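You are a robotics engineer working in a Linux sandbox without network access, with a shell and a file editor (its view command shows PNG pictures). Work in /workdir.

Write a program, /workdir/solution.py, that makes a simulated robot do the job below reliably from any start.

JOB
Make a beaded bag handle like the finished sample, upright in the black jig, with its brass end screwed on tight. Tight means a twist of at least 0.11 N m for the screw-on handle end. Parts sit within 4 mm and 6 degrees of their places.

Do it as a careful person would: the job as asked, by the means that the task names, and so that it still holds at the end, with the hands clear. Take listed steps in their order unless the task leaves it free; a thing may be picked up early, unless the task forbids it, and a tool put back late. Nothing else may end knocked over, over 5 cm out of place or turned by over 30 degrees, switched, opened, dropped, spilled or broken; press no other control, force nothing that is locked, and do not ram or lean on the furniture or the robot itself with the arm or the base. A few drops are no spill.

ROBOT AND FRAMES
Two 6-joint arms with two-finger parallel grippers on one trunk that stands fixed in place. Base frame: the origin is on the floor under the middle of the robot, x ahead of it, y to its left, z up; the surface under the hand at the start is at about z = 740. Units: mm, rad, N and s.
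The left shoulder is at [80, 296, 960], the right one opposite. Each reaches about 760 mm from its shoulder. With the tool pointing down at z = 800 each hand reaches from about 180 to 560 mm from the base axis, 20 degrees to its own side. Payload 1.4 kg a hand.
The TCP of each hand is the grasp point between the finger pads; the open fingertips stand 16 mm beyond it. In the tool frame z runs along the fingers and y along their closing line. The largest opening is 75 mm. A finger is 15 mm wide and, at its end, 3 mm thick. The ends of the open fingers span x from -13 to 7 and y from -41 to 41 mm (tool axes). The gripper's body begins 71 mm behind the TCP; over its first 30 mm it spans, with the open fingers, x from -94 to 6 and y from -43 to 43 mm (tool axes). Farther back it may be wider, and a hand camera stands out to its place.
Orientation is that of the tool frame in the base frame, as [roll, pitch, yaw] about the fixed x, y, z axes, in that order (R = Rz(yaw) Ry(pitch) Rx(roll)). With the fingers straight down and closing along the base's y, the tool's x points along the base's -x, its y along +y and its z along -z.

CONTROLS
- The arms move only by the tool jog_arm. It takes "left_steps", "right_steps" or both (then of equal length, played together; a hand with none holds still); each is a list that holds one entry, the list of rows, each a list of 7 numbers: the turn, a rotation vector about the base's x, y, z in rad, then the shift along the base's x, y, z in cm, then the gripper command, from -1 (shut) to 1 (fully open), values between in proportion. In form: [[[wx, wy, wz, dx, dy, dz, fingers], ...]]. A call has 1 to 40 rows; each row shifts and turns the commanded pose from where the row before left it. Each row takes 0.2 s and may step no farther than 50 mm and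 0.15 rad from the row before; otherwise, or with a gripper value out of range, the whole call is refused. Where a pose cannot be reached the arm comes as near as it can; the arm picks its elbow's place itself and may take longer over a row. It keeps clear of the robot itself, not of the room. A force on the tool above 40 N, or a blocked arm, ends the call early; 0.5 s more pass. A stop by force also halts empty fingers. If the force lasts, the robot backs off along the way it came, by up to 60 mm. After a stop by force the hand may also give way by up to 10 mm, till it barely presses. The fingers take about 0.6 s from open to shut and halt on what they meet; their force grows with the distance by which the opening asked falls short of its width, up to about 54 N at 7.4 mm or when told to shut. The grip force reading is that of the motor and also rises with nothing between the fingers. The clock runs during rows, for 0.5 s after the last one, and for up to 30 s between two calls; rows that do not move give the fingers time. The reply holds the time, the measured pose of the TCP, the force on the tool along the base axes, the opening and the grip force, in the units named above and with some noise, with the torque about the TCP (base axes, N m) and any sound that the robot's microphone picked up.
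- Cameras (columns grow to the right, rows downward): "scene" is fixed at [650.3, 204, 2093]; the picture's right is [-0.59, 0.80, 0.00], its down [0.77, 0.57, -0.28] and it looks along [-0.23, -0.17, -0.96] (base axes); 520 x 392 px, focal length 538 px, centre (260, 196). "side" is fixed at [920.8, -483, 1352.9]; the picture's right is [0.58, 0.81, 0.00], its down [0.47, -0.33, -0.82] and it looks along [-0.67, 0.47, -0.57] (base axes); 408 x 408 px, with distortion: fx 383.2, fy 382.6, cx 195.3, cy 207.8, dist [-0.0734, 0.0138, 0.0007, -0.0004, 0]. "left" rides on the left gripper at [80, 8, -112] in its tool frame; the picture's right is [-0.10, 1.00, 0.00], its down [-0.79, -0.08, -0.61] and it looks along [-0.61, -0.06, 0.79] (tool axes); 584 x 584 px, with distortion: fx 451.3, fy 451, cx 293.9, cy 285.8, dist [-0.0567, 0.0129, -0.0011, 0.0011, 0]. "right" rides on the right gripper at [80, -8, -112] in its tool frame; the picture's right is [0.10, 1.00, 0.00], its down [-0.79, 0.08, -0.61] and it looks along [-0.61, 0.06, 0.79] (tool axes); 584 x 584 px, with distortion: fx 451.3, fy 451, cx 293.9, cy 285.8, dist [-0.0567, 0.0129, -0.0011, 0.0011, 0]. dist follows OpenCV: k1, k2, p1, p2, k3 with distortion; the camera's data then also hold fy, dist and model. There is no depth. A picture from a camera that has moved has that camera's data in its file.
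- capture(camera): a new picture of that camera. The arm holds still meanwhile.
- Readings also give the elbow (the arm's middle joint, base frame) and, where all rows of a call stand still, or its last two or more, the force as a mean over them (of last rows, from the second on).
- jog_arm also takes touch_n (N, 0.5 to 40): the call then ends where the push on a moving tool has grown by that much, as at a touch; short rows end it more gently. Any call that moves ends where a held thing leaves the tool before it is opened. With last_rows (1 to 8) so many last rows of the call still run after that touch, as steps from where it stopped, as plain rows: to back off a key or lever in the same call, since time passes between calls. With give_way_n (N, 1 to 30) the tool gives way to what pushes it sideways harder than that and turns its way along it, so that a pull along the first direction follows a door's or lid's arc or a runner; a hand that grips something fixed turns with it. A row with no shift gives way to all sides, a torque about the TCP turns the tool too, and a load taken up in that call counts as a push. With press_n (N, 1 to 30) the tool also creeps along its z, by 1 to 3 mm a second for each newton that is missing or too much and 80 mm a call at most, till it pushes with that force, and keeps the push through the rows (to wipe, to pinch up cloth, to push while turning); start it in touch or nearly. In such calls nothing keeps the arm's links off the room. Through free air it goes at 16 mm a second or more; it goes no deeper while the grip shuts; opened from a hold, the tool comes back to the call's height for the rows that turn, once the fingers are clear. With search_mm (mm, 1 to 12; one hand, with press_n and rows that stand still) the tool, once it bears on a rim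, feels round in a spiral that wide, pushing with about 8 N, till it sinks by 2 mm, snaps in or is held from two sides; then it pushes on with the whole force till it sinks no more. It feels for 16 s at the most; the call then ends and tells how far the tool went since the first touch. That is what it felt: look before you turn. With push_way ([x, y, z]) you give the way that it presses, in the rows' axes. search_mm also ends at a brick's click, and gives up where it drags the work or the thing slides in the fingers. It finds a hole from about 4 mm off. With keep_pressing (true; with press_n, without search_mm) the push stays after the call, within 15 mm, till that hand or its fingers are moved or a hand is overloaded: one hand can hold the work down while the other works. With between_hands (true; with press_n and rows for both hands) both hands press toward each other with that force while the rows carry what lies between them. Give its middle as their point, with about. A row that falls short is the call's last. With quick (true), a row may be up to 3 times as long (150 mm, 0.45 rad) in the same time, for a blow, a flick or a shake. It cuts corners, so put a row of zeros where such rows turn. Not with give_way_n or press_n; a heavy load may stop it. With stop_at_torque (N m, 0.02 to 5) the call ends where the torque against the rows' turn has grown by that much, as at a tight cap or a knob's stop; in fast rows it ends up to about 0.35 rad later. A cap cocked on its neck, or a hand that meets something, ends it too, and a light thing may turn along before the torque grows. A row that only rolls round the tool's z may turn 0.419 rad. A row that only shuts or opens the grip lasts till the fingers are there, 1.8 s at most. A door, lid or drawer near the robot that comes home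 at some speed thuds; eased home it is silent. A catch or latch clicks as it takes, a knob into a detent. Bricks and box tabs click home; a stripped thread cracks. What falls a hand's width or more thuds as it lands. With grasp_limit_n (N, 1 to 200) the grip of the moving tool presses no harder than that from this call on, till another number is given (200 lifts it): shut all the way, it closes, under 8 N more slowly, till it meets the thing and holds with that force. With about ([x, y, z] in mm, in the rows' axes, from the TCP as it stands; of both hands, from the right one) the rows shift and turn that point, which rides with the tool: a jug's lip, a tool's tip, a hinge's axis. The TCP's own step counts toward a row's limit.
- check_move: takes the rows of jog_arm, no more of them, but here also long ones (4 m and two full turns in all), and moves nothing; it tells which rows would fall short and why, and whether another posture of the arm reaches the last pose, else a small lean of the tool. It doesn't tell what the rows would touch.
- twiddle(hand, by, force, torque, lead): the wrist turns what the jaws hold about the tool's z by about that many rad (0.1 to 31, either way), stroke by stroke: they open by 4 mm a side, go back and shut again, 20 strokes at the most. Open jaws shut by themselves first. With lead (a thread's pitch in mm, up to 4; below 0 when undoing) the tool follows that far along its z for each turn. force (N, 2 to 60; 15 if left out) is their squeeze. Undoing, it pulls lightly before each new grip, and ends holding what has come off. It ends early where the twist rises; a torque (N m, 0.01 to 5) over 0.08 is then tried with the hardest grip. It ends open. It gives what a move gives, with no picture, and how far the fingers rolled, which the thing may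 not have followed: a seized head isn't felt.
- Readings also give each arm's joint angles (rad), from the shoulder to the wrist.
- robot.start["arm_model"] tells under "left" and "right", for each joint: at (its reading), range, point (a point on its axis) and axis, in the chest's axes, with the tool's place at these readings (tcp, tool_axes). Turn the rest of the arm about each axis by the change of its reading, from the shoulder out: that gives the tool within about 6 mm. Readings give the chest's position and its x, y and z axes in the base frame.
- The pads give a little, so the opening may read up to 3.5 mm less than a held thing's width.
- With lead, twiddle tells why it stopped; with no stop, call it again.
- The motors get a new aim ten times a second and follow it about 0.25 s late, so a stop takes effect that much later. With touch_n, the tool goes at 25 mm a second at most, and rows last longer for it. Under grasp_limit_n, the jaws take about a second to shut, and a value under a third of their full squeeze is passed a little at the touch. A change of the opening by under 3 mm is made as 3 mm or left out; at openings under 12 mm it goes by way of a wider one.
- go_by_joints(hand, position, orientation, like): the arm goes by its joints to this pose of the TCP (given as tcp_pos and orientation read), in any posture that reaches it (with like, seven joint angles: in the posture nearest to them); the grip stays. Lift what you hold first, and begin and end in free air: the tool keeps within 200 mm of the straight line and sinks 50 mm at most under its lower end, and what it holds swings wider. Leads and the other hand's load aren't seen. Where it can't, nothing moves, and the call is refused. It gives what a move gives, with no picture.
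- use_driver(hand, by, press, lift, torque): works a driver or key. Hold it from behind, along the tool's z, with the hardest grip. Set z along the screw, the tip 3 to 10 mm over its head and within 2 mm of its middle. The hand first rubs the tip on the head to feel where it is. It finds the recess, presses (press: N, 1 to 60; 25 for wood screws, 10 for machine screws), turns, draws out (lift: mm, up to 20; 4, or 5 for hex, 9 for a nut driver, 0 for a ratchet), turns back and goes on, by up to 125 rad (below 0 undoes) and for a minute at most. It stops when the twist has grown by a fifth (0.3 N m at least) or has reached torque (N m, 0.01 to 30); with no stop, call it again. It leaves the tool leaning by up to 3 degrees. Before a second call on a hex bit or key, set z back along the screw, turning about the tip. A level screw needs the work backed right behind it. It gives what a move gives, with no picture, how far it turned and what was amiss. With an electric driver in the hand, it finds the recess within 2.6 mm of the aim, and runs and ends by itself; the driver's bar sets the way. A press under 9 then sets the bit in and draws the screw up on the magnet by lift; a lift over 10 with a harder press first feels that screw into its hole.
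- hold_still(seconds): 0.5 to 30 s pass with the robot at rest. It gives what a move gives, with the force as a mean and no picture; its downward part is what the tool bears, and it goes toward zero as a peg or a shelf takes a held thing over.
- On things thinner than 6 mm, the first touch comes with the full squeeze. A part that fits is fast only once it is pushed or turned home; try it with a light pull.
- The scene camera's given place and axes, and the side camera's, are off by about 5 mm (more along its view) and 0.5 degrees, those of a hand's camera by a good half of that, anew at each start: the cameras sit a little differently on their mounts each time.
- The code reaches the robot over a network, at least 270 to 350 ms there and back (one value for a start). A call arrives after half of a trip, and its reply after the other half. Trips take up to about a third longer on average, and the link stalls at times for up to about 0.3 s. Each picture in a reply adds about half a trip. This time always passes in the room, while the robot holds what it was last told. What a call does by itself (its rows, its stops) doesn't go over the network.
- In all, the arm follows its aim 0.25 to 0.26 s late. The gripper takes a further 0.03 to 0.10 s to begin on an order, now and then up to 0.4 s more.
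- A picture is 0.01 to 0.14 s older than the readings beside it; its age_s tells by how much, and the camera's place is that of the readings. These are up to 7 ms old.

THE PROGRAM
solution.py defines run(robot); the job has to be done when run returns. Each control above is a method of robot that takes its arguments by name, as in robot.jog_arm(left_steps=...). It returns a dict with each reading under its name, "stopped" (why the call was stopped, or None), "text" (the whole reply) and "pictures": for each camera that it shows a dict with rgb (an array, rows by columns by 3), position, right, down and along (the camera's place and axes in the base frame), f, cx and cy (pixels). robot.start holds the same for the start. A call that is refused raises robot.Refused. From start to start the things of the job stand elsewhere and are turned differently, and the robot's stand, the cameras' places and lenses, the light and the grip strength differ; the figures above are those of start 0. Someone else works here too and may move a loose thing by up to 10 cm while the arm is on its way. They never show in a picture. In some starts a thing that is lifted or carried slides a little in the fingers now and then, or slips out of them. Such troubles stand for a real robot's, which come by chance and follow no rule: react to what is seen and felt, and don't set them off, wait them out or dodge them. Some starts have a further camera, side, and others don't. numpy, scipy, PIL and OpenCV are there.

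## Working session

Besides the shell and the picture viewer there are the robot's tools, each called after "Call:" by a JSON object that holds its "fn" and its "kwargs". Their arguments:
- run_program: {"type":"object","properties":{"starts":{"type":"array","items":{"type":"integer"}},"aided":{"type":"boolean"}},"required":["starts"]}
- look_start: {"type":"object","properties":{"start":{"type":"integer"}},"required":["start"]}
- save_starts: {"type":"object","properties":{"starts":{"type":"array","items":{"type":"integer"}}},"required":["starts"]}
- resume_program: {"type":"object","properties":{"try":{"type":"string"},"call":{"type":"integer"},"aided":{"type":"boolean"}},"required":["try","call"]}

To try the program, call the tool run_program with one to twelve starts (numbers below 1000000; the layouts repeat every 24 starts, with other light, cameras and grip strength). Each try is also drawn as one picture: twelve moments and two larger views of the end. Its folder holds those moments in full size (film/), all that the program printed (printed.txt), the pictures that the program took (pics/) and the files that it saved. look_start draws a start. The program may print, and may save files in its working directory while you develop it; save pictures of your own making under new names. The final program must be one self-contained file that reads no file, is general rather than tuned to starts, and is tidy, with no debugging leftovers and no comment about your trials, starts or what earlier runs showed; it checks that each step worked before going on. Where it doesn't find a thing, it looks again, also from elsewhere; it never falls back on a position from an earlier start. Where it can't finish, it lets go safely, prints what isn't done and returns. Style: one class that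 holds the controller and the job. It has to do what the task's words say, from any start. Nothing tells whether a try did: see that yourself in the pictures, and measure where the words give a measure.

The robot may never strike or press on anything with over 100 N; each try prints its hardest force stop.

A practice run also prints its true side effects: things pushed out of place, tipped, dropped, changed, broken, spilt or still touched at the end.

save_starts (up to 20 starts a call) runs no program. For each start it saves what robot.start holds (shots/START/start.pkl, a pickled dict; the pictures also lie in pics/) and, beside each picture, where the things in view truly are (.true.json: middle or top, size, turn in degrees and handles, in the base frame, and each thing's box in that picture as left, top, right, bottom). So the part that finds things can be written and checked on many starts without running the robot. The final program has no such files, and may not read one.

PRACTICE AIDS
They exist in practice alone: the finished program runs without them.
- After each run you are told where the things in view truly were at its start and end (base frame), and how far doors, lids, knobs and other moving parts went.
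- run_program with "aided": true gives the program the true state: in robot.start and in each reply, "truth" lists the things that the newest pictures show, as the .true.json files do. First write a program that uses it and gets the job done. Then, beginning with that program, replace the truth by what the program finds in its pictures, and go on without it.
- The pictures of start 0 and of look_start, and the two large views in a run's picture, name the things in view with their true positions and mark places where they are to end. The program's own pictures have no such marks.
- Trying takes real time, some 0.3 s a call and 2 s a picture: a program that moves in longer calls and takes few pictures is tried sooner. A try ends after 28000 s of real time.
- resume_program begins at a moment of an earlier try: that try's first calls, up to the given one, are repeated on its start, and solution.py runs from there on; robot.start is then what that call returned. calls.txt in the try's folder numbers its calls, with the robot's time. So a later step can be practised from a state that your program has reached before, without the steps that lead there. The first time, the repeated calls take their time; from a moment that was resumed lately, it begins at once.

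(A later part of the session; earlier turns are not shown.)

```bash
cd /workdir && cat solution.py | sed -n 1,420p
```

```text
"""Makes a beaded bag handle: rod into the jig, beads as on the sample, brass end screwed on.

The arms' readings are a few degrees and millimetres off, so one Kalman filter estimates
the arms' errors, the cameras' mounts and the parts' poses together, by fitting the parts'
outlines to the pictures. While one hand works, the other one watches from the side.
Units are mm, rad and N; `pitch` (below level) and `heading` of a tool are in degrees.
"""
from itertools import chain, product
from operator import attrgetter
from types import SimpleNamespace

import cv2
import numpy as np
from scipy.spatial import ConvexHull
from scipy.spatial.transform import Rotation

HANDS = ("left", "right")
SIDE = {"left": 1, "right": -1}
JOINTS = [0, 1, 3, 4, 5, 6]
UP = np.array([0.0, 0.0, 1.0])
DEG = np.pi / 180
OPEN = 75.0
AJAR = 44.0

TABLE_Z = 740.0
BOARD_Z = 750.0
JIG_HEIGHT = 36.0
SLOT_DEPTH = 24.0
ROD_LENGTH = 214.0
ROD_SHOULDER = 32.0
ROD_REST_Z = 766.0
END_HEIGHT = 39.0
END_COLLAR = 15.0
ROD_ROLL = 10.0
STACK = range(168, 175)
SIGHT = 520.0
REACH = 765.0


# ---------------------------------------------------------------- rotations and arms

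def turn(vector):
    return cv2.Rodrigues(np.asarray(vector, float))[0]


def rotvec(matrix):
    return Rotation.from_matrix(matrix).as_rotvec()


def unit(vector):
    return vector / np.linalg.norm(vector, axis=-1, keepdims=True)


def beyond(vector, size):
    """A vector, or zero if it is no longer than this."""
    return vector * (np.linalg.norm(vector) > size)


def level(heading):
    return np.array([np.cos(heading * DEG), np.sin(heading * DEG), 0.0])


def yawed(degrees):
    return turn(degrees * DEG * UP)


def heading_of(vector):
    return np.arctan2(vector[1], vector[0]) / DEG


def wrap(degrees):
    return (degrees + 180) % 360 - 180


def tool_axes(pitch, heading):
    """Axes of a tool that points along a heading, pitched down, with a level closing line."""
    z = np.cos(pitch * DEG) * level(heading) - np.sin(pitch * DEG) * UP
    y = level(heading + 90)
    return np.stack([np.cross(y, z), y, z], 1)


def twist_about(point):
    """Maps (shift, turn about a point) to (shift at the origin, turn)."""
    matrix = np.eye(6)
    matrix[:3, 3:] = np.cross(point, np.eye(3)).T
    return matrix


def root_of(covariance):
    values, vectors = np.linalg.eigh(covariance)
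    return vectors * np.sqrt(np.maximum(values, 0))


def read_arm(model, chest):
    return SimpleNamespace(
        at=np.array(model["at"])[JOINTS],
        limits=np.array(model["range"])[JOINTS],
        points=np.array(model["point"])[JOINTS] + chest,
        axes=unit(np.array(model["axis"])[JOINTS]),
        tcp=np.array(model["tcp"]) + chest,
        tool=Rotation.from_matrix(np.array(model["tool_axes"]).T).as_matrix())


def forward(arm, q):
    """Tool position and axes, and a point and the axis of each joint."""
    rot, shift, points, axes = np.eye(3), np.zeros(3), [], []
    for point, axis, angle in zip(arm.points, arm.axes, q - arm.at):
        points.append(rot @ point + shift)
        axes.append(rot @ axis)
        rot = rot @ turn(axis * angle)
        shift = points[-1] - rot @ point
    return rot @ arm.tcp + shift, rot @ arm.tool, np.array(points), np.array(axes)


def inverse(arm, position, rot, q):
    """Joint angles for a tool pose, from a first guess, and how far they miss it."""
    weight = np.array([1, 1, 1, 200, 200, 200.0])
    low, high = arm.limits[:, 0] - 0.1, arm.limits[:, 1] + 0.1
    low[2] = 0.3
    for _ in range(40):
        p, r, points, axes = forward(arm, q)
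        miss = np.r_[position - p, rotvec(rot @ r.T)] * weight
        if np.linalg.norm(miss) < 0.02:
            break
        jac = np.vstack([np.cross(axes, p - points).T, axes.T]) * weight[:, None]
        step = np.linalg.solve(jac.T @ jac + 25 * np.eye(6), jac.T @ miss)
        q = np.clip(q + step * min(1.0, 0.4 / np.abs(step).max()), low, high)
    return q, np.linalg.norm(miss)


# ---------------------------------------------------------------- shapes, as convex pieces

def piece(points, marks=(), gleam=None):
    """The convex hull of points.

    Marks are closed lines that show on its faces. A gleam shows in place of its outline while it lies level."""
    points = np.asarray(points, float)
    hull = ConvexHull(points)
    points = points[hull.vertices]
    centre = (points.min(0) + points.max(0)) / 2
    return SimpleNamespace(points=points, planes=np.unique(hull.equations.round(4), axis=0), centre=centre,
                           radius=np.linalg.norm(points - centre, axis=1).max(), marks=marks, gleam=gleam)


def circle(radius, z):
    return np.array([radius * level(angle) + z * UP for angle in np.linspace(0, 360, 32, endpoint=False)])


def lathe(profile, at=(0, 0, 0), **looks):
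    return piece(np.concatenate([circle(*ring) for ring in profile]) + at, **looks)


def box(xs, ys, zs):
    return piece([[x, y, z] for x in xs for y in ys for z in zs])


def rounded_plate(half_x, half_y, height, radius):
    arc = np.linspace(0, np.pi / 2, 4)
    return piece([[sx * (half_x - radius + radius * np.cos(a) * np.cos(b)),
                   sy * (half_y - radius + radius * np.cos(a) * np.sin(b)),
                   height / 2 + sz * (height / 2 - radius + radius * np.sin(a))]
                  for sx in (1, -1) for sy in (1, -1) for sz in (1, -1) for a in arc for b in arc])


def tab(root, tip):
    """The flat lug of a brass end: thin along x, with a window and round corners at its tip."""
    way = np.sign(tip - root)
    side = [(12, root)] + [(6 + 6 * np.cos(a), tip - way * 6 * (1 - np.sin(a))) for a in np.linspace(0, np.pi / 2, 6)]
    windows = [np.array([[x, y, tip - way * z] for y in (-7, 7) for z in (6, 11)]) for x in (-2, 2)]
    return piece([[x, s * y, z] for x in (-2, 2) for s in (1, -1) for y, z in side], windows)


def bead(radius, end_radius, height, chamfer=None):
    if chamfer:
        side = [(end_radius, -height / 2), (radius, chamfer - height / 2), (radius, height / 2 - chamfer),
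                (end_radius, height / 2)]
    else:
        side = [(np.sqrt(radius ** 2 - (radius ** 2 - end_radius ** 2) * t * t), t * height / 2)
                for t in np.linspace(-1, 1, 11)]
    marks = [circle(r, z) for r in (3.6, end_radius) for z in (-height / 2, height / 2)]
    return SimpleNamespace(radius=radius, height=height, shape=[lathe(side, marks=marks)])


BEADS = {
    "brown": bead(10.5, 5.4, 18.0),
    "teal": bead(12.0, 10.5, 15.0, chamfer=1.5),
    "white": bead(12.0, 6.6, 20.0),
    "pink": bead(11.0, 8.1, 20.0),
    "orange": bead(15.0, 8.3, 25.0),
    "yellow": bead(14.0, 12.2, 10.0, chamfer=2.0),
    "blue": bead(13.0, 6.9, 20.0, chamfer=9.3),
}
JIG = ([rounded_plate(40, 60, 10.2, 3), box((-22, 22), (-32, 32), (10.2, JIG_HEIGHT))]
       + [lathe([(4, 10.2), (4, 11.2)], (x, y, 0)) for x in (-30.1, 30.1) for y in (-50.1, 50.1)])
ROD = [tab(SLOT_DEPTH, 0), lathe([(8, 24), (9, 25), (9, ROD_SHOULDER - 1), (8, ROD_SHOULDER)]),
       lathe([(2.5, ROD_SHOULDER), (2.5, ROD_LENGTH - 1), (1.6, ROD_LENGTH)],
             gleam=np.r_[circle(1.2, ROD_SHOULDER), circle(1.2, ROD_LENGTH)])]
REST = [box((17, 26), (-25, 25), (34.5, 194.5))] + [box((-4, 17), (-20, 20), (z - 5, z + 5)) for z in (54.5, 174.5)]
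SAMPLE = [lathe([(radius, 0), (radius, height)]) for radius, height in ((60, 11), (40, 44), (18, 258))]
END = [lathe([(8, 0), (9, 1), (9, END_COLLAR - 1), (8, END_COLLAR)]), tab(END_COLLAR, END_HEIGHT)]

SHAPES = {"jig": JIG, "rod": ROD, "end": END, **{kind: BEADS[kind].shape for kind in BEADS}}

# Corners of one finger in the tool frame, with y counted outward from its pad.
FINGER = np.array([[4.74, 0, 16], [-5.61, 0, 16], [5.34, 2.63, 16.25], [-6, 3, 16],
                   [7.49, 0, -8], [5.49, 7.41, -11.15], [-18.32, 0, 2.13], [-27, 6, -8],
                   [15.22, 0.37, -48.06], [5.74, 23.58, -50.49], [-54.67, 2.42, -38.85], [-60.93, 23.49, -48.51]])
FINGER_ROOT = np.array([[x, y, z] for x in (-95, 17) for y in (0, 27) for z in (-48, -71)])
WHOLE_FINGER = (FINGER[:8], FINGER[4:], FINGER_ROOT)
HAND_BODY = [box((-94, 10), (-66, 66), (-57, -101)), lathe([(33, -101), (33, -240)], (-44, 0, 0))]
HAND_CAMERA = box((-10, 98), (-22, 22), (-104, -136))


def fingers(width, parts=(FINGER[:8], FINGER[4:])):
    return [piece((part + [0, width / 2, 0]) * [1, side, 1]) for side in (1, -1) for part in parts]


def placed(parts, position, rot):
    """Pieces carried from their own frame into the room."""
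    return [SimpleNamespace(
        points=part.points @ rot.T + position, centre=rot @ part.centre + position, radius=part.radius,
        planes=np.c_[part.planes[:, :3] @ rot.T, part.planes[:, 3] - part.planes[:, :3] @ (position @ rot)])
        for part in parts]


def apart(a, b, margin):
    """Whether a face of one piece keeps the other one off by the margin."""
    if np.linalg.norm(a.centre - b.centre) > a.radius + b.radius + margin:
        return True
    return any(((two.points @ one.planes[:, :3].T).min(0) + one.planes[:, 3]).max() > margin
               for one, two in ((a, b), (b, a)))


def crossed(part, eye, points, margin):
    """Which lines of sight, from the eye to the points, pass through a piece grown by a margin."""
    rays = points - eye
    near = np.clip((rays @ (part.centre - eye)) / (rays * rays).sum(1), 0, 1)
    close = np.linalg.norm(eye + rays * near[:, None] - part.centre, axis=1) < part.radius + 2 * margin
    if close.any():
        gap = part.planes[:, :3] @ eye + part.planes[:, 3] - margin
        rate = rays[close] @ part.planes[:, :3].T
        meet = -gap / np.where(np.abs(rate) < 1e-9, 1e-9, rate)
        enter = np.where(rate < 0, meet, 0).max(1)
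        leave = np.where(rate < 0, 1, meet).min(1)
        close[close] = np.maximum(enter, 0) < np.minimum(leave, 1)
    return close


# ---------------------------------------------------------------- pictures

def make_view(hand, picture):
    """A hand camera's picture in linear light, with the camera's pose and lens."""
    rgb = picture["rgb"]
    axes = np.array([picture["right"], picture["down"], picture["along"]], float).T
    return SimpleNamespace(
        hand=hand, position=np.array(picture["position"], float), rot=Rotation.from_matrix(axes).as_matrix(),
        size=np.array(rgb.shape[1::-1]), f=picture["f"], dist=np.array(picture.get("dist", [0] * 5), float),
        matrix=np.array([[picture["f"], 0, picture["cx"] - 0.5],
                         [0, picture.get("fy", picture["f"]), picture["cy"] - 0.5], [0, 0, 1]]),
        light=cv2.GaussianBlur((rgb.astype(np.float32) / 255) ** 2.2, (0, 0), 0.7), edges=None, tints=None)


def shade(light):
    """Light on a scale where an edge shows as well in shadow as in the sun."""
    return (light + 1e-4) ** 0.23


def depth(view, points):
    return (points - view.position) @ view.rot[:, 2]


def project(view, points):
    local = (np.asarray(points, float) - view.position) @ view.rot
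    z = np.maximum(local[..., 2], 1.0)
    x, y = local[..., 0] / z, local[..., 1] / z
    k1, k2, p1, p2, _ = view.dist
    r2 = np.minimum(x * x + y * y, 2.0)
    radial = 1 + k1 * r2 + k2 * r2 * r2
    x, y = x * radial + 2 * p1 * x * y + p2 * (r2 + 2 * x * x), y * radial + p1 * (r2 + 2 * y * y) + 2 * p2 * x * y
    return np.stack([x, y], -1) * view.matrix.diagonal()[:2] + view.matrix[:2, 2]


def in_frame(view, pixels, border=2):
    return ((pixels > border) & (pixels < view.size - 1 - border)).all(-1)


def sample(image, pixels):
    pixels = np.asarray(pixels, np.float32)
    return cv2.remap(image, pixels[..., 0], pixels[..., 1], cv2.INTER_LINEAR, borderMode=cv2.BORDER_REPLICATE)


def breadth(view, points):
    """The least width, in pixels, of what these points span."""
    return min(cv2.minAreaRect(project(view, points).astype(np.float32))[1])


def outline(view, corners):
    """Points along the outline of a convex piece, with their outward normals across the line of sight."""
    local = (corners - view.position) @ view.rot
    z = np.maximum(local[:, 2], 5.0)
    flat = local[:, :2] / z[:, None] * view.f
    ring = cv2.convexHull(flat.astype(np.float32), returnPoints=False).ravel()
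    ring = np.r_[ring, ring[0]]
    run = np.r_[0, np.cumsum(np.linalg.norm(np.diff(flat[ring], axis=0), axis=1))]
    spacing = np.clip(run[-1] / 60, 1.5, 3.0)
    stops = np.arange(spacing / 2, min(run[-1], 6000), spacing)
    side = np.searchsorted(run, stops) - 1
    a, b = ring[side], ring[side + 1]
    share = (stops - run[side]) / (run[side + 1] - run[side])
    share = share * z[a] / (share * z[a] + (1 - share) * z[b])
    points = corners[a] + (corners[b] - corners[a]) * share[:, None]
    return points, unit(np.cross(corners[b] - corners[a], points - view.position))


def find_edges(view, points, normals, window):
    """Offset (px) and strength of the best edge along each normal."""
    steps = np.arange(-window - 1, window + 1.01, 0.5)
    reach = steps * (depth(view, points) / view.f)[:, None]
    light = sample(view.light, project(view, points[:, None] + normals[:, None] * reach[..., None]))
    slope, strength = (np.linalg.norm(values[:, 2:] - values[:, :-2], axis=2) for values in (light, shade(light)))
    steps = steps[1:-1]
    strength = strength[:, 1:-1] * ((slope[:, 1:-1] >= slope[:, :-2]) & (slope[:, 1:-1] > slope[:, 2:]))
    liking = np.sqrt(strength) * np.exp(-0.5 * (steps[1:-1] / (0.7 * window)) ** 2)
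    rows, best = np.arange(len(points)), 1 + liking.argmax(1)
    before, top, after = slope[rows, best - 1], slope[rows, best], slope[rows, best + 1]
    fine = np.clip(0.5 * (before - after) / np.minimum(before - 2 * top + after, -1e-9), -1, 1)
    return steps[best] + 0.5 * fine, strength[rows, best - 1]


def edge_maps(view):
    """Edge strength, from 0 to 1, across each of six directions."""
    if view.edges is None:
        image = shade(view.light)
        gx, gy = cv2.Sobel(image, -1, 1, 0) / 8, cv2.Sobel(image, -1, 0, 1) / 8
        stretch, shear = (gx * gx - gy * gy).sum(2), (2 * gx * gy).sum(2)
        size = np.hypot(stretch, shear) + 1e-9
        strength = np.sqrt(size) / (np.sqrt(size) + 0.025)
        view.edges = [(strength * np.maximum((np.cos(a) * stretch + np.sin(a) * shear) / size, 0) ** 2).astype("f")
                      for a in np.arange(6) * np.pi / 3]
    return view.edges


def search_outline(view, points, normals, spread, middle):
    """Lays an outline on the most edges by ever finer random search among twists of this covariance and middle.

    Returns the best twist, less the middle."""
    chosen = np.unique(np.linspace(0, len(points) - 1, 120).astype(int))
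    points, normals = points[chosen], normals[chosen]
    pixels = project(view, points)
    across = project(view, points + 0.3 * normals) - pixels
    bins = np.round(np.arctan2(across[:, 1], across[:, 0]) * 6 / np.pi).astype(int) % 6
    root = root_of(spread)
    flow = np.stack([(project(view, points + 0.1 * (mode[:3] + np.cross(mode[3:], points))) - pixels) / 0.1
                     for mode in root.T]).reshape(6, -1)
    pixels = project(view, points + middle[:3] + np.cross(middle[3:], points))
    stiffness = flow @ flow.T / len(points)
    random = np.random.default_rng(0)
    blur = np.clip(np.sqrt(stiffness.trace()) / 5, 1, 7)
    trials = 1.3 * random.normal(size=(5000 if blur > 1 else 1000, 6))
    for blur in [*np.geomspace(blur, 1, 1 + int(blur ** 0.7)), 0.7]:
        disc = cv2.getStructuringElement(cv2.MORPH_ELLIPSE, (2 * int(blur / 1.5) + 1,) * 2)
        places = (pixels + (trials @ flow).reshape(len(trials), -1, 2)).astype("f")
        score = -0.004 * (trials ** 2).sum(1)
        for k in np.unique(bins):
            wide = cv2.GaussianBlur(cv2.dilate(edge_maps(view)[k], disc), (0, 0), 0.6 * blur)
            score += sample(wide, places[:, bins == k]).sum(1) / len(points)
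        best = trials[np.argsort(-score)[:25]]
        jitter = np.linalg.cholesky(np.linalg.inv(4 * np.eye(6) + stiffness / (0.6 * blur) ** 2))
        trials = np.r_[best, np.repeat(best, 60, 0) + random.normal(size=(1500, 6)) @ jitter.T]
    return root @ best[0]



# ---------------------------------------------------------------- colours

# Red, green and blue as the cameras show them, relative to the table top.
COLOURS = {
    "brown": (0.63, 0.52, 0.50), "teal": (0.26, 1.05, 1.45), "white": (1.14, 1.35, 1.82), "pink": (1.05, 0.56, 1.20),
    "orange": (1.14, 0.77, 0.44), "yellow": (1.28, 1.37, 0.56), "blue": (0.29, 0.66, 1.54), "brass": (0.84, 0.70, 0.34),
    "black": (0.30, 0.38, 0.53), "wood": (1.0, 1.0, 1.0), "shadow": (0.68, 0.65, 0.62), "board": (0.62, 0.81, 1.10),
}
# How far along its own z each thing has the middle of its patch of colour.
PATCH_AT = {"jig": 18.0, "rod": 15.0, "end": 20.0, **dict.fromkeys(BEADS, 0.0)}
EIGHTH_TURNS = [yawed(angle) for angle in (0, 45, -45, 90)]


def tint(colour):
    """The shares of red, green and blue, and a trace of the brightness."""
    total = np.sum(colour, -1, keepdims=True)
    return np.concatenate([colour / total, 0.1 * np.log(total / 3)], -1).astype("f")


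def likeness(tints):
    """For each known colour, how much tints are like it: 1 where it is near and the nearest, falling off to 0."""
    distances = {name: np.linalg.norm(tints - tint(np.array(colour)), axis=-1) for name, colour in COLOURS.items()}
    nearest = np.minimum(np.min(list(distances.values()), 0), 0.1)
    return {name: np.exp(-((distance - nearest) / 0.03) ** 2) for name, distance in distances.items()}


def colour_of(kind):
    return {"jig": "black", "rod": "brass", "end": "brass"}.get(kind, kind)


def plane(cell, z, farthest=900):
    """A grid of places over the table."""
    return np.stack(np.meshgrid(np.arange(220, farthest, cell), np.arange(-560, 560, cell), z), -1)[:, :, 0]


def within_sight(view, points):
    return in_frame(view, project(view, points)) & (np.linalg.norm(points - view.position, axis=-1) < SIGHT)


def blobs(view, colour, radius, z, on_board=False):
    """The places at a height, and in reach, where a patch of a colour and radius stands out; the clearest first.

    On the board, which looks white in the sun, a white bead is told by its dark hole."""
    def blurred(image, cells):
        return cv2.GaussianBlur(image, (0, 0), cells)

    places = plane(radius / 5, z, REACH)
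```

```bash
cd /workdir && cat solution.py | sed -n 420,800p
```

```text
    places = plane(radius / 5, z, REACH)
    tints = sample(view.tints, project(view, places))
    like = likeness(tints)
    own = like[colour] * in_frame(view, project(view, places))
    score = blurred(own, 3) - blurred(own, 10)
    if on_board and colour == "white":
        score = 15 * (blurred(tints[..., 3], 2.0) - blurred(tints[..., 3], 0.7)) * (blurred(own, 2.5) > 0.4)
    score *= blurred(like["board"] + like["white"], 12) >= 0.3 * on_board
    peaks = (score == cv2.dilate(score, np.ones((15, 15)))) & (score > 0.28) & within_sight(view, places)
    return places[peaks][np.argsort(-score[peaks])[:5]]


def steel_stripes(view, z):
    """The brass patches at a height from which a thin grey stripe leads away, each with the stripe's heading."""
    headings = np.arange(0, 360, 1.0)
    along, across = (np.array([level(heading + angle) for heading in headings])[:, None] for angle in (0, 90))
    for root in blobs(view, "brass", 12, z):
        line = root + along * np.arange(30, 190, 4.0)[:, None]
        blue = [sample(view.tints[..., 2], project(view, line + offset * across)) for offset in (-8, 8, -2, 0, 2)]
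        stripe = np.max(blue[2:], 0) - np.max(blue[:2], 0) > 0.025
        share = (stripe & in_frame(view, project(view, line))).mean(1)
        if share.max() > 0.35:
            yield root, headings[share.argmax()]


def hole_depth(view, kind, position, rot):
    """How well a dark spot shows where a bead in this pose turns its hole to a view; below 0 where it is missing."""
    facing = rot[:, 2] @ unit(view.position - position)
    rings = np.array([circle(radius, np.sign(facing) * BEADS[kind].height / 2) for radius in (1.8, 5.2)])
    inner, outer = np.median(sample(view.light, project(view, position + rings @ rot.T)).sum(2) + 1e-3, axis=1)
    return max(abs(facing) - 0.15, 0) * (min(np.log(outer / inner), 1.5) - 0.5)


def guess(kind, patch, rot, spread):
    """A thing's pose and its spread, for these axes and the place of its patch of colour."""
    pivot = PATCH_AT[kind] * UP
    return SimpleNamespace(position=patch - rot @ pivot, rot=rot, spread=spread, pivot=pivot, patch=patch)


def usual_guesses(view, kind):
    """For each patch of its colour, the ways in which a thing may stand there."""
    if kind == "jig":
        return [[guess(kind, patch, rot, [12, 12, 0.1, 0.05, 0.05, 18]) for rot in EIGHTH_TURNS]
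                for patch in blobs(view, "black", 55, TABLE_Z + PATCH_AT[kind])]
    if kind == "rod":
        return [[guess(kind, patch, tool_axes(0, heading) @ yawed(ROD_ROLL), [0.7, 3, 4, 2, 0.7, 4])]
                for patch, heading in steel_stripes(view, ROD_REST_Z)]
    if kind == "end":
        return [[guess(kind, patch, rot, [4, 4, 0.3, 0.3, 0.3, 15]) for rot in EIGHTH_TURNS]
                for patch in blobs(view, "brass", 12, TABLE_Z + PATCH_AT[kind])]
    radius, half = BEADS[kind].radius, BEADS[kind].height / 2
    rise = half * (kind == "white")
    return [[guess(kind, patch - rise * UP, np.eye(3), [3, 3, 2, 0.5, 0.5, 1])]
            for patch in blobs(view, kind, radius, BOARD_Z + half + rise, on_board=True)]


def ways_to_lie(kind, patch, rod_heading=0.0):
    """The guesses for a part that has fallen, from the place of its patch of colour."""
    if kind == "rod":
        return [guess(kind, patch, tool_axes(0, rod_heading) @ yawed(roll), [7, 7, 7, 3, 3, 12])
                for roll in range(0, 180, 30)]
    standing, slopes = (EIGHTH_TURNS, [(15, 360)]) if kind == "end" else ([np.eye(3)], [(0, 180), (28, 360)])
    lying = [tool_axes(slope, heading) for slope, span in slopes for heading in range(0, span, 30)]
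    return [guess(kind, patch, rot, [4, 4, 4, tilt, tilt, 15])
            for rots, tilt in ((standing, 0.5), (lying, 10)) for rot in rots]


def fallen_guesses(view, kind):
    """For each patch of its colour, the ways in which a part may lie there after a fall."""
    if kind == "rod":
        return [ways_to_lie(kind, *stripe) for stripe in steel_stripes(view, TABLE_Z + 16)]
    radius, z = (14, TABLE_Z + 10) if kind == "end" else (BEADS[kind].radius, TABLE_Z + 16)
    return [ways_to_lie(kind, patch) for patch in blobs(view, colour_of(kind), radius, z)]


def read_column(view, feet):
    """Finds a finished handle over one of these places: that place and its beads from the bottom up, or twice None."""
    toward = unit((view.position - feet) * [1, 1, 0])[:, None]
    front = feet[:, None] + 9 * toward + np.arange(0.5, STACK[-1] + END_COLLAR)[:, None] * UP
    like = likeness(view.tints)
    middle, left, right = (project(view, front[:, ::6] + offset * np.cross(toward, UP)) for offset in (0, 22, -22))
    contrast = np.max([sample(like[kind], middle) - sample(like[kind], left) - sample(like[kind], right)
                       for kind in BEADS], 0).mean(1)
    feet, front = (values[contrast > 0.7 * contrast.max()] for values in (feet, front))
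    sums = {colour: np.pad(sample(like[colour], project(view, front)).T.cumsum(0), ((1, 0), (0, 0))) for colour in like}
    kinds, heights = list(BEADS), [int(BEADS[kind].height) for kind in BEADS]
    best, last = np.full((STACK[-1] + 1, len(feet)), -np.inf), np.zeros((STACK[-1] + 1, len(feet)), int)
    best[0] = 0
    for top in range(1, len(best)):
        scores = [best[top - height] + sums[kind][top] - sums[kind][top - height] if top >= height else best[top]
                  for kind, height in zip(kinds, heights)]
        best[top], last[top] = np.max(scores, 0), np.argmax(scores, 0)
    brass = sums["brass"]
    totals = [(best[top] + brass[top + int(END_COLLAR)] - brass[top]) / (top + END_COLLAR) for top in STACK]
    index, foot = np.unravel_index(np.argmax(totals), np.shape(totals))
    if totals[index][foot] < 0.65 or contrast.max() < 0.4:
        return None, None
    top, order = STACK[index], []
    while top:
        order.insert(0, kinds[last[top, foot]])
        top -= heights[last[top, foot]]
    return feet[foot], order

# ---------------------------------------------------------------- settings

STILL = (np.zeros(3), np.zeros(3))
WORK_SPOT = np.array([550.0, 0.0, 760.0])
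BACKLASH = 0.11 * DEG
# How an arm differs from its readings: the usual value of each error, and its spread.
ARM_ERRORS = {
    "offset": (np.array([0, 0.8, -0.5, 1.0, 0, 0]) * DEG, np.array([0.9, 0.9, 0.9, 3.0, 2.5, 3.0]) * DEG),
    "sag": (np.array([0, 0.3, 0, 1.8, 2.2, 0]) * DEG, np.array([0.01, 0.3, 0.3, 0.8, 0.8, 0.01]) * DEG),
    "base": (np.array([6, 0, 7.5, 0, -DEG, 0]), np.array([10, 5, 4, 0.3 * DEG, 0.4 * DEG, 0.01 * DEG])),
    "tool": (np.array([0.9, 0, -1.1]), np.full(3, 0.8)),
    "slack": (np.zeros(9), np.array([0.08 * DEG] * 3 + [0.16 * DEG] * 3 + [0.4] * 3)),
}
# By how much friction keeps each joint behind its command; at the shoulder it grows with the load.
LAG = np.array([0.11, 0.265, 0.15, 0.15, 0.14, 0.16]) * DEG
STRAIGHT_ELBOW = 0.42
FREE_Z = TABLE_Z + 44
TIGHT = 0.2
TRIES = 8
EDGE = 0.016
SWELL = 0.8
MIN_POINTS = 12
# The share of its outline that has to lie on edges for a thing to count as still there, as found where it
# belongs, and as found in any pose.
FAINTLY = 0.35
CLEARLY = {"jig": 0.5, "rod": 0.62, "end": 0.68, **dict.fromkeys(BEADS, 0.45)}
SURELY = 0.7

# How to hold each part: its point `hold` comes to the point `pad` of the tool, whose axes in the part's frame
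# are tool_axes(pitch, lean). `twins` are the turns that leave the part as it is.
HALF_TURNS = [yawed(0), yawed(180)]
GRIPS = {
    "rod": SimpleNamespace(hold=86 * UP, pad=8 * UP, force=200, twins=HALF_TURNS,
                           pitches=(20, 15, 10, 5), leans=range(-20, 41, 5)),
    "end": SimpleNamespace(hold=29 * UP, pad=9 * UP, force=40, twins=HALF_TURNS,
                           pitches=(46, 43, 40, 37, 34, 20, 10), leans=(0, 90)),
    **dict.fromkeys(BEADS, SimpleNamespace(
        hold=0 * UP, pad=np.array([1.0, 0.0, 10.5]), force=30, pitches=(49, 47, 45, 35, 25, 15, 5), leans=(0,),
        twins=[turn([flip, 0, 0]) @ yawed(angle) for flip in (0, np.pi) for angle in range(0, 360, 10)])),
}
# With these pitches a part that lies awkwardly can at least be picked up and laid down anew.
ODD_PITCHES = (-5, -20, -40, -60, 180, 165, 150)
# The patches of the table that the cameras search in turn.
PATCHES = [np.array([x, y, TABLE_Z]) for x in (370, 530, 690) for y in (-360, -180, 0, 180, 360)]
# The places that they turn to in search of the sample.
OUTLOOKS = [np.array([x, y, 860.0]) for x in (780, 620) for y in (-150, 150, -330, 330)]
# The spots on the table where a part may be laid down.
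SPOTS = [np.array([x, y, TABLE_Z]) for y in (-230, -170, -290, -350) for x in (450, 400, 500, 350, 550)]


class Setback(Exception):
    """A step did not work and has to be tried anew."""


def require(condition, trouble):
    if not condition:
        raise Setback(trouble)


def other(hand):
    return HANDS[hand == "left"]


def kind_of(name):
    return name.split()[0]


def eased(full_steps):
    """Shares of a way, from 0 to 1, with a gentle start and end and no step above 1 / full_steps."""
    count = int(np.ceil(full_steps))
    if count <= 1:
        return np.array([0.0, 1.0])
    speeds = np.r_[0.25, 0.65, np.ones(count - 1), 0.65, 0.25]
    return np.r_[0, np.cumsum(speeds)] / speeds.sum()


class HandleMaker:
    """The controller (estimate, cameras, motion) and the job."""

    def __init__(self, robot):
        self.robot = robot
        self.reading = robot.start
        chest = np.array(robot.start["chest position"], float)
        self.arms = {hand: read_arm(robot.start["arm_model"][hand], chest) for hand in HANDS}
        self.joints = {hand: self.read_joints(hand) for hand in HANDS}
        self.play = dict.fromkeys(HANDS, 0.0)
        self.lag = {hand: np.zeros(6) for hand in HANDS}
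        self.opening = dict.fromkeys(HANDS, OPEN)
        self.things, self.obstacles, self.grips, self.gripped = {}, {}, {}, {}
        self.fixed, self.fallen, self.last_seen = set(), set(), {}
        self.stack = []
        self.blocks, self.state, self.cov = {}, np.zeros(0), np.zeros((0, 0))
        self.mounts, self.table_light = {}, dict.fromkeys(HANDS, np.array([0.5, 0.35, 0.17]))
        for hand in HANDS:
            view, (position, rot) = make_view(hand, robot.start["pictures"][hand]), self.read_pose(hand)
            self.mounts[hand] = (rot.T @ (view.position - position), rot.T @ view.rot)
            self.declare((hand, "mount"), [3.0] * 3 + [0.25 * DEG] * 3)
            for block, (usual, spread) in ARM_ERRORS.items():
                self.declare((hand, block), spread)
                self.value(hand, block)[:] = usual

    # ------------------------------------------------------------ the estimate

    def declare(self, key, spread):
        """Starts a block of the state afresh, with these standard deviations or this covariance."""
        spread = np.asarray(spread, float)
        if key not in self.blocks:
            self.blocks[key] = slice(len(self.state), len(self.state) + len(spread))
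            self.state = np.pad(self.state, (0, len(spread)))
            self.cov = np.pad(self.cov, (0, len(spread)))
        block = self.blocks[key]
        self.state[block] = 0
        self.cov[block, :] = self.cov[:, block] = 0
        self.cov[block, block] = np.diag(spread ** 2) if spread.ndim == 1 else spread

    def value(self, *key):
        return self.state[self.blocks[key]]

    def read_pose(self, hand):
        return (np.array(self.reading[hand + "_tcp_pos"], float),
                Rotation.from_euler("xyz", self.reading[hand + "_orientation"]).as_matrix())

    def read_joints(self, hand):
        """The joint angles, refined by the finer reading of the tool's pose."""
        rounded = np.array(self.reading[hand + "_joint angles"], float)[JOINTS]
        q, miss = inverse(self.arms[hand], *self.read_pose(hand), rounded)
        return q if miss < 1 else rounded

    def take_reading(self, reply):
        """Takes new readings; the slack in the joints changes where an arm has moved."""
        self.reading = reply
        for hand in HANDS:
            old, self.joints[hand] = self.joints[hand], self.read_joints(hand)
            moved = self.joints[hand] - old
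            self.play[hand] = np.clip(self.play[hand] + moved[0], -BACKLASH, BACKLASH)
            keep = 0.995 if np.abs(moved).max() < 0.0025 else 0.85 * np.exp(-np.abs(moved).max() / 0.3)
            block = self.blocks[hand, "slack"]
            self.state[block] *= keep
            self.cov[block, :] *= keep
            self.cov[:, block] *= keep
            self.cov[block, block] += np.diag(ARM_ERRORS["slack"][1] ** 2) * (1 - keep ** 2)

    def joint_errors(self, hand, q):
        """By how much the joints truly differ from these readings, and gravity's lever on each."""
        position, rot, points, axes = forward(self.arms[hand], q)
        centre = position + rot @ [-44, 0, -130]
        lever = (axes * np.cross(centre - points, -UP)).sum(1) / 300
        errors = self.value(hand, "offset") + self.value(hand, "sag") * lever + self.value(hand, "slack")[:6]
        errors[0] -= self.play[hand]
        return errors, lever

    def true_arm(self, hand):
        arm, base = self.arms[hand], self.value(hand, "base")
        rot = turn(base[3:])
        shift = WORK_SPOT - rot @ WORK_SPOT + base[:3] + self.value(hand, "slack")[6:]
        return SimpleNamespace(at=arm.at, limits=arm.limits, points=arm.points @ rot.T + shift, axes=arm.axes @ rot.T,
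                               tcp=rot @ (arm.tcp + arm.tool @ self.value(hand, "tool")) + shift, tool=rot @ arm.tool)

    def hand_pose(self, hand):
        """The tool's true position and axes, and its twist for a change of the state."""
        errors, lever = self.joint_errors(hand, self.joints[hand])
        position, rot, points, axes = forward(self.true_arm(hand), self.joints[hand] + errors)
        by_joint = np.vstack([np.cross(points, axes).T, axes.T])
        twist = np.zeros((6, len(self.state)))
        twist[:, self.blocks[hand, "offset"]] = by_joint
        twist[:, self.blocks[hand, "sag"]] = by_joint * lever
        twist[:, self.blocks[hand, "slack"]] = np.c_[by_joint, np.eye(6, 3)]
        twist[:, self.blocks[hand, "base"]] = twist_about(WORK_SPOT)
        twist[:3, self.blocks[hand, "tool"]] = rot
        return position, rot, twist

    def mounted_pose(self, key, hand, position, rot):
        """Pose and twist of what sits at a pose on a hand (or in the room), corrected by a block of the state."""
        if hand:
            base, axes, twist = self.hand_pose(hand)
        else:
            base, axes, twist = np.zeros(3), np.eye(3), np.zeros((6, len(self.state)))
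        change = self.state[self.blocks[key]]
        position = base + axes @ (position + change[:3])
        twist[:, self.blocks[key]] = twist_about(position) @ np.kron(np.eye(2), axes)
        return position, axes @ turn(change[3:]) @ rot, twist

    def pose(self, name):
        thing = self.things[name]
        return self.mounted_pose((name, "pose"), thing.hand, thing.position, thing.rot)

    def put(self, name, shape, position, rot, spread, hand=None, pivot=(0, 0, 0)):
        """Enters a thing at a pose in the room, from where it may ride on a hand.

        `spread` tells how unsure that is, along and about the axes of that hand, or else its own;
        the turns are in degrees, about the point `pivot` of the thing."""
        position = np.asarray(position, float)
        if hand:
            base, axes, _ = self.hand_pose(hand)
            position, rot = axes.T @ (position - base), axes.T @ rot
        self.things[name] = SimpleNamespace(shape=shape, hand=hand, position=position, rot=rot)
        along = np.kron(np.diag([1, DEG]), np.eye(3) if hand else rot)
        root = twist_about(rot @ np.asarray(pivot, float)) @ along * spread
        self.declare((name, "pose"), root @ root.T)

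    def loosen(self, name, spread, hand=None, pivot=(0, 0, 0)):
        """Keeps a thing where it is believed to be, but allows that it has moved."""
        self.put(name, self.things[name].shape, *self.pose(name)[:2], spread, hand, pivot)

    # ------------------------------------------------------------ seeing

    def look(self, hand):
        """A new picture from a hand's camera, taken when the arm has come to rest."""
        for _ in range(3):
            view = make_view(hand, self.robot.capture(camera=hand)["pictures"][hand])
            position, rot = self.read_pose(hand)
            if np.linalg.norm(view.position - position - rot @ self.mounts[hand][0]) < 3.5:
                break
            self.take_reading(self.robot.hold_still(seconds=0.5))
        self.aim(view)
        return view

    def aim(self, view):
        """Sets a view's pose from the estimate and returns its twist."""
        view.position, view.rot, twist = self.mounted_pose((view.hand, "mount"), view.hand, *self.mounts[view.hand])
        return twist

    def screens(self, view, name=None):
        """What may hide a thing in a view: (pieces, position, axes, margin) of the hands and the other things."""
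        found = []
        for hand in HANDS:
            if name != hand + " fingers":
                parts = fingers(self.reading[hand + "_width"], WHOLE_FINGER) + HAND_BODY
                margin = 0.8 if hand in (view.hand, name and self.things[name].hand) else 2.0
                found.append((parts + [HAND_CAMERA] * (hand != view.hand), *self.hand_pose(hand)[:2], margin))
        found += [(thing.shape, *self.pose(key)[:2], 0.7) for key, thing in self.things.items() if key != name]
        return found + [(parts, np.zeros(3), np.eye(3), 0.0) for parts in self.obstacles.values()]

    @staticmethod
    def unhidden(view, points, screens):
        clear = in_frame(view, project(view, points)) & (depth(view, points) > 40)
        for parts, position, rot, margin in screens:
            eye, local = (view.position - position) @ rot, (points - position) @ rot
            for part in parts:
                clear[clear] = ~crossed(part, eye, local[clear], margin)
        return clear

    def contour(self, view, name, screens):
        """The visible outline of a thing: points, normals, and their motion (px) for a change of the state."""
        twist = -self.aim(view)
        position, rot, own_twist = self.pose(name)
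        shape = self.things[name].shape
        points, normals = [], []
        for part in shape:
            rest = ([fellow for fellow in shape if fellow is not part], position, rot, 0.4)
            marks = [mark for mark in part.marks if breadth(view, position + mark @ rot.T) > 3]
            rim = part.points if part.gleam is None or abs(rot[2, 2]) > 0.7 else part.gleam
            for line in (rim, *marks):
                p, n = outline(view, position + line @ rot.T)
                clear = self.unhidden(view, p, screens + [rest] + [([part], position, rot, -0.1)] * (line is not rim))
                points.append(p[clear])
                normals.append(n[clear])
        points, normals = np.concatenate(points), np.concatenate(normals)
        twist = twist + own_twist
        rows = np.c_[normals, np.cross(points, normals)] @ twist * (view.f / depth(view, points))[:, None]
        return points, normals, rows, twist

    def track(self, view, name, need=0.5):
        """Fits a thing's outline to a view. Keeps the fit, and returns its share of edges, if that reaches `need`."""
        before, information = self.state.copy(), np.linalg.inv(self.cov)
        screens, random = self.screens(view, name), np.random.default_rng(0)
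        best = SimpleNamespace(merit=need, share=0.0, state=before, cov=self.cov)
        for attempt in range(4):
            self.state = before + (0.8 * root_of(self.cov) @ random.normal(size=len(before)) if attempt else 0)
            share, total = self.fit_outline(view, name, screens, before, information)
            merit = share - 0.003 * (self.state - before) @ information @ (self.state - before)
            if merit > best.merit:
                best = SimpleNamespace(merit=merit, share=share, state=self.state, cov=np.linalg.inv(total))
            if merit > 0.75:
                break
        self.state, self.cov = best.state, (best.cov + best.cov.T) / 2
        self.aim(view)
        return best.share
```

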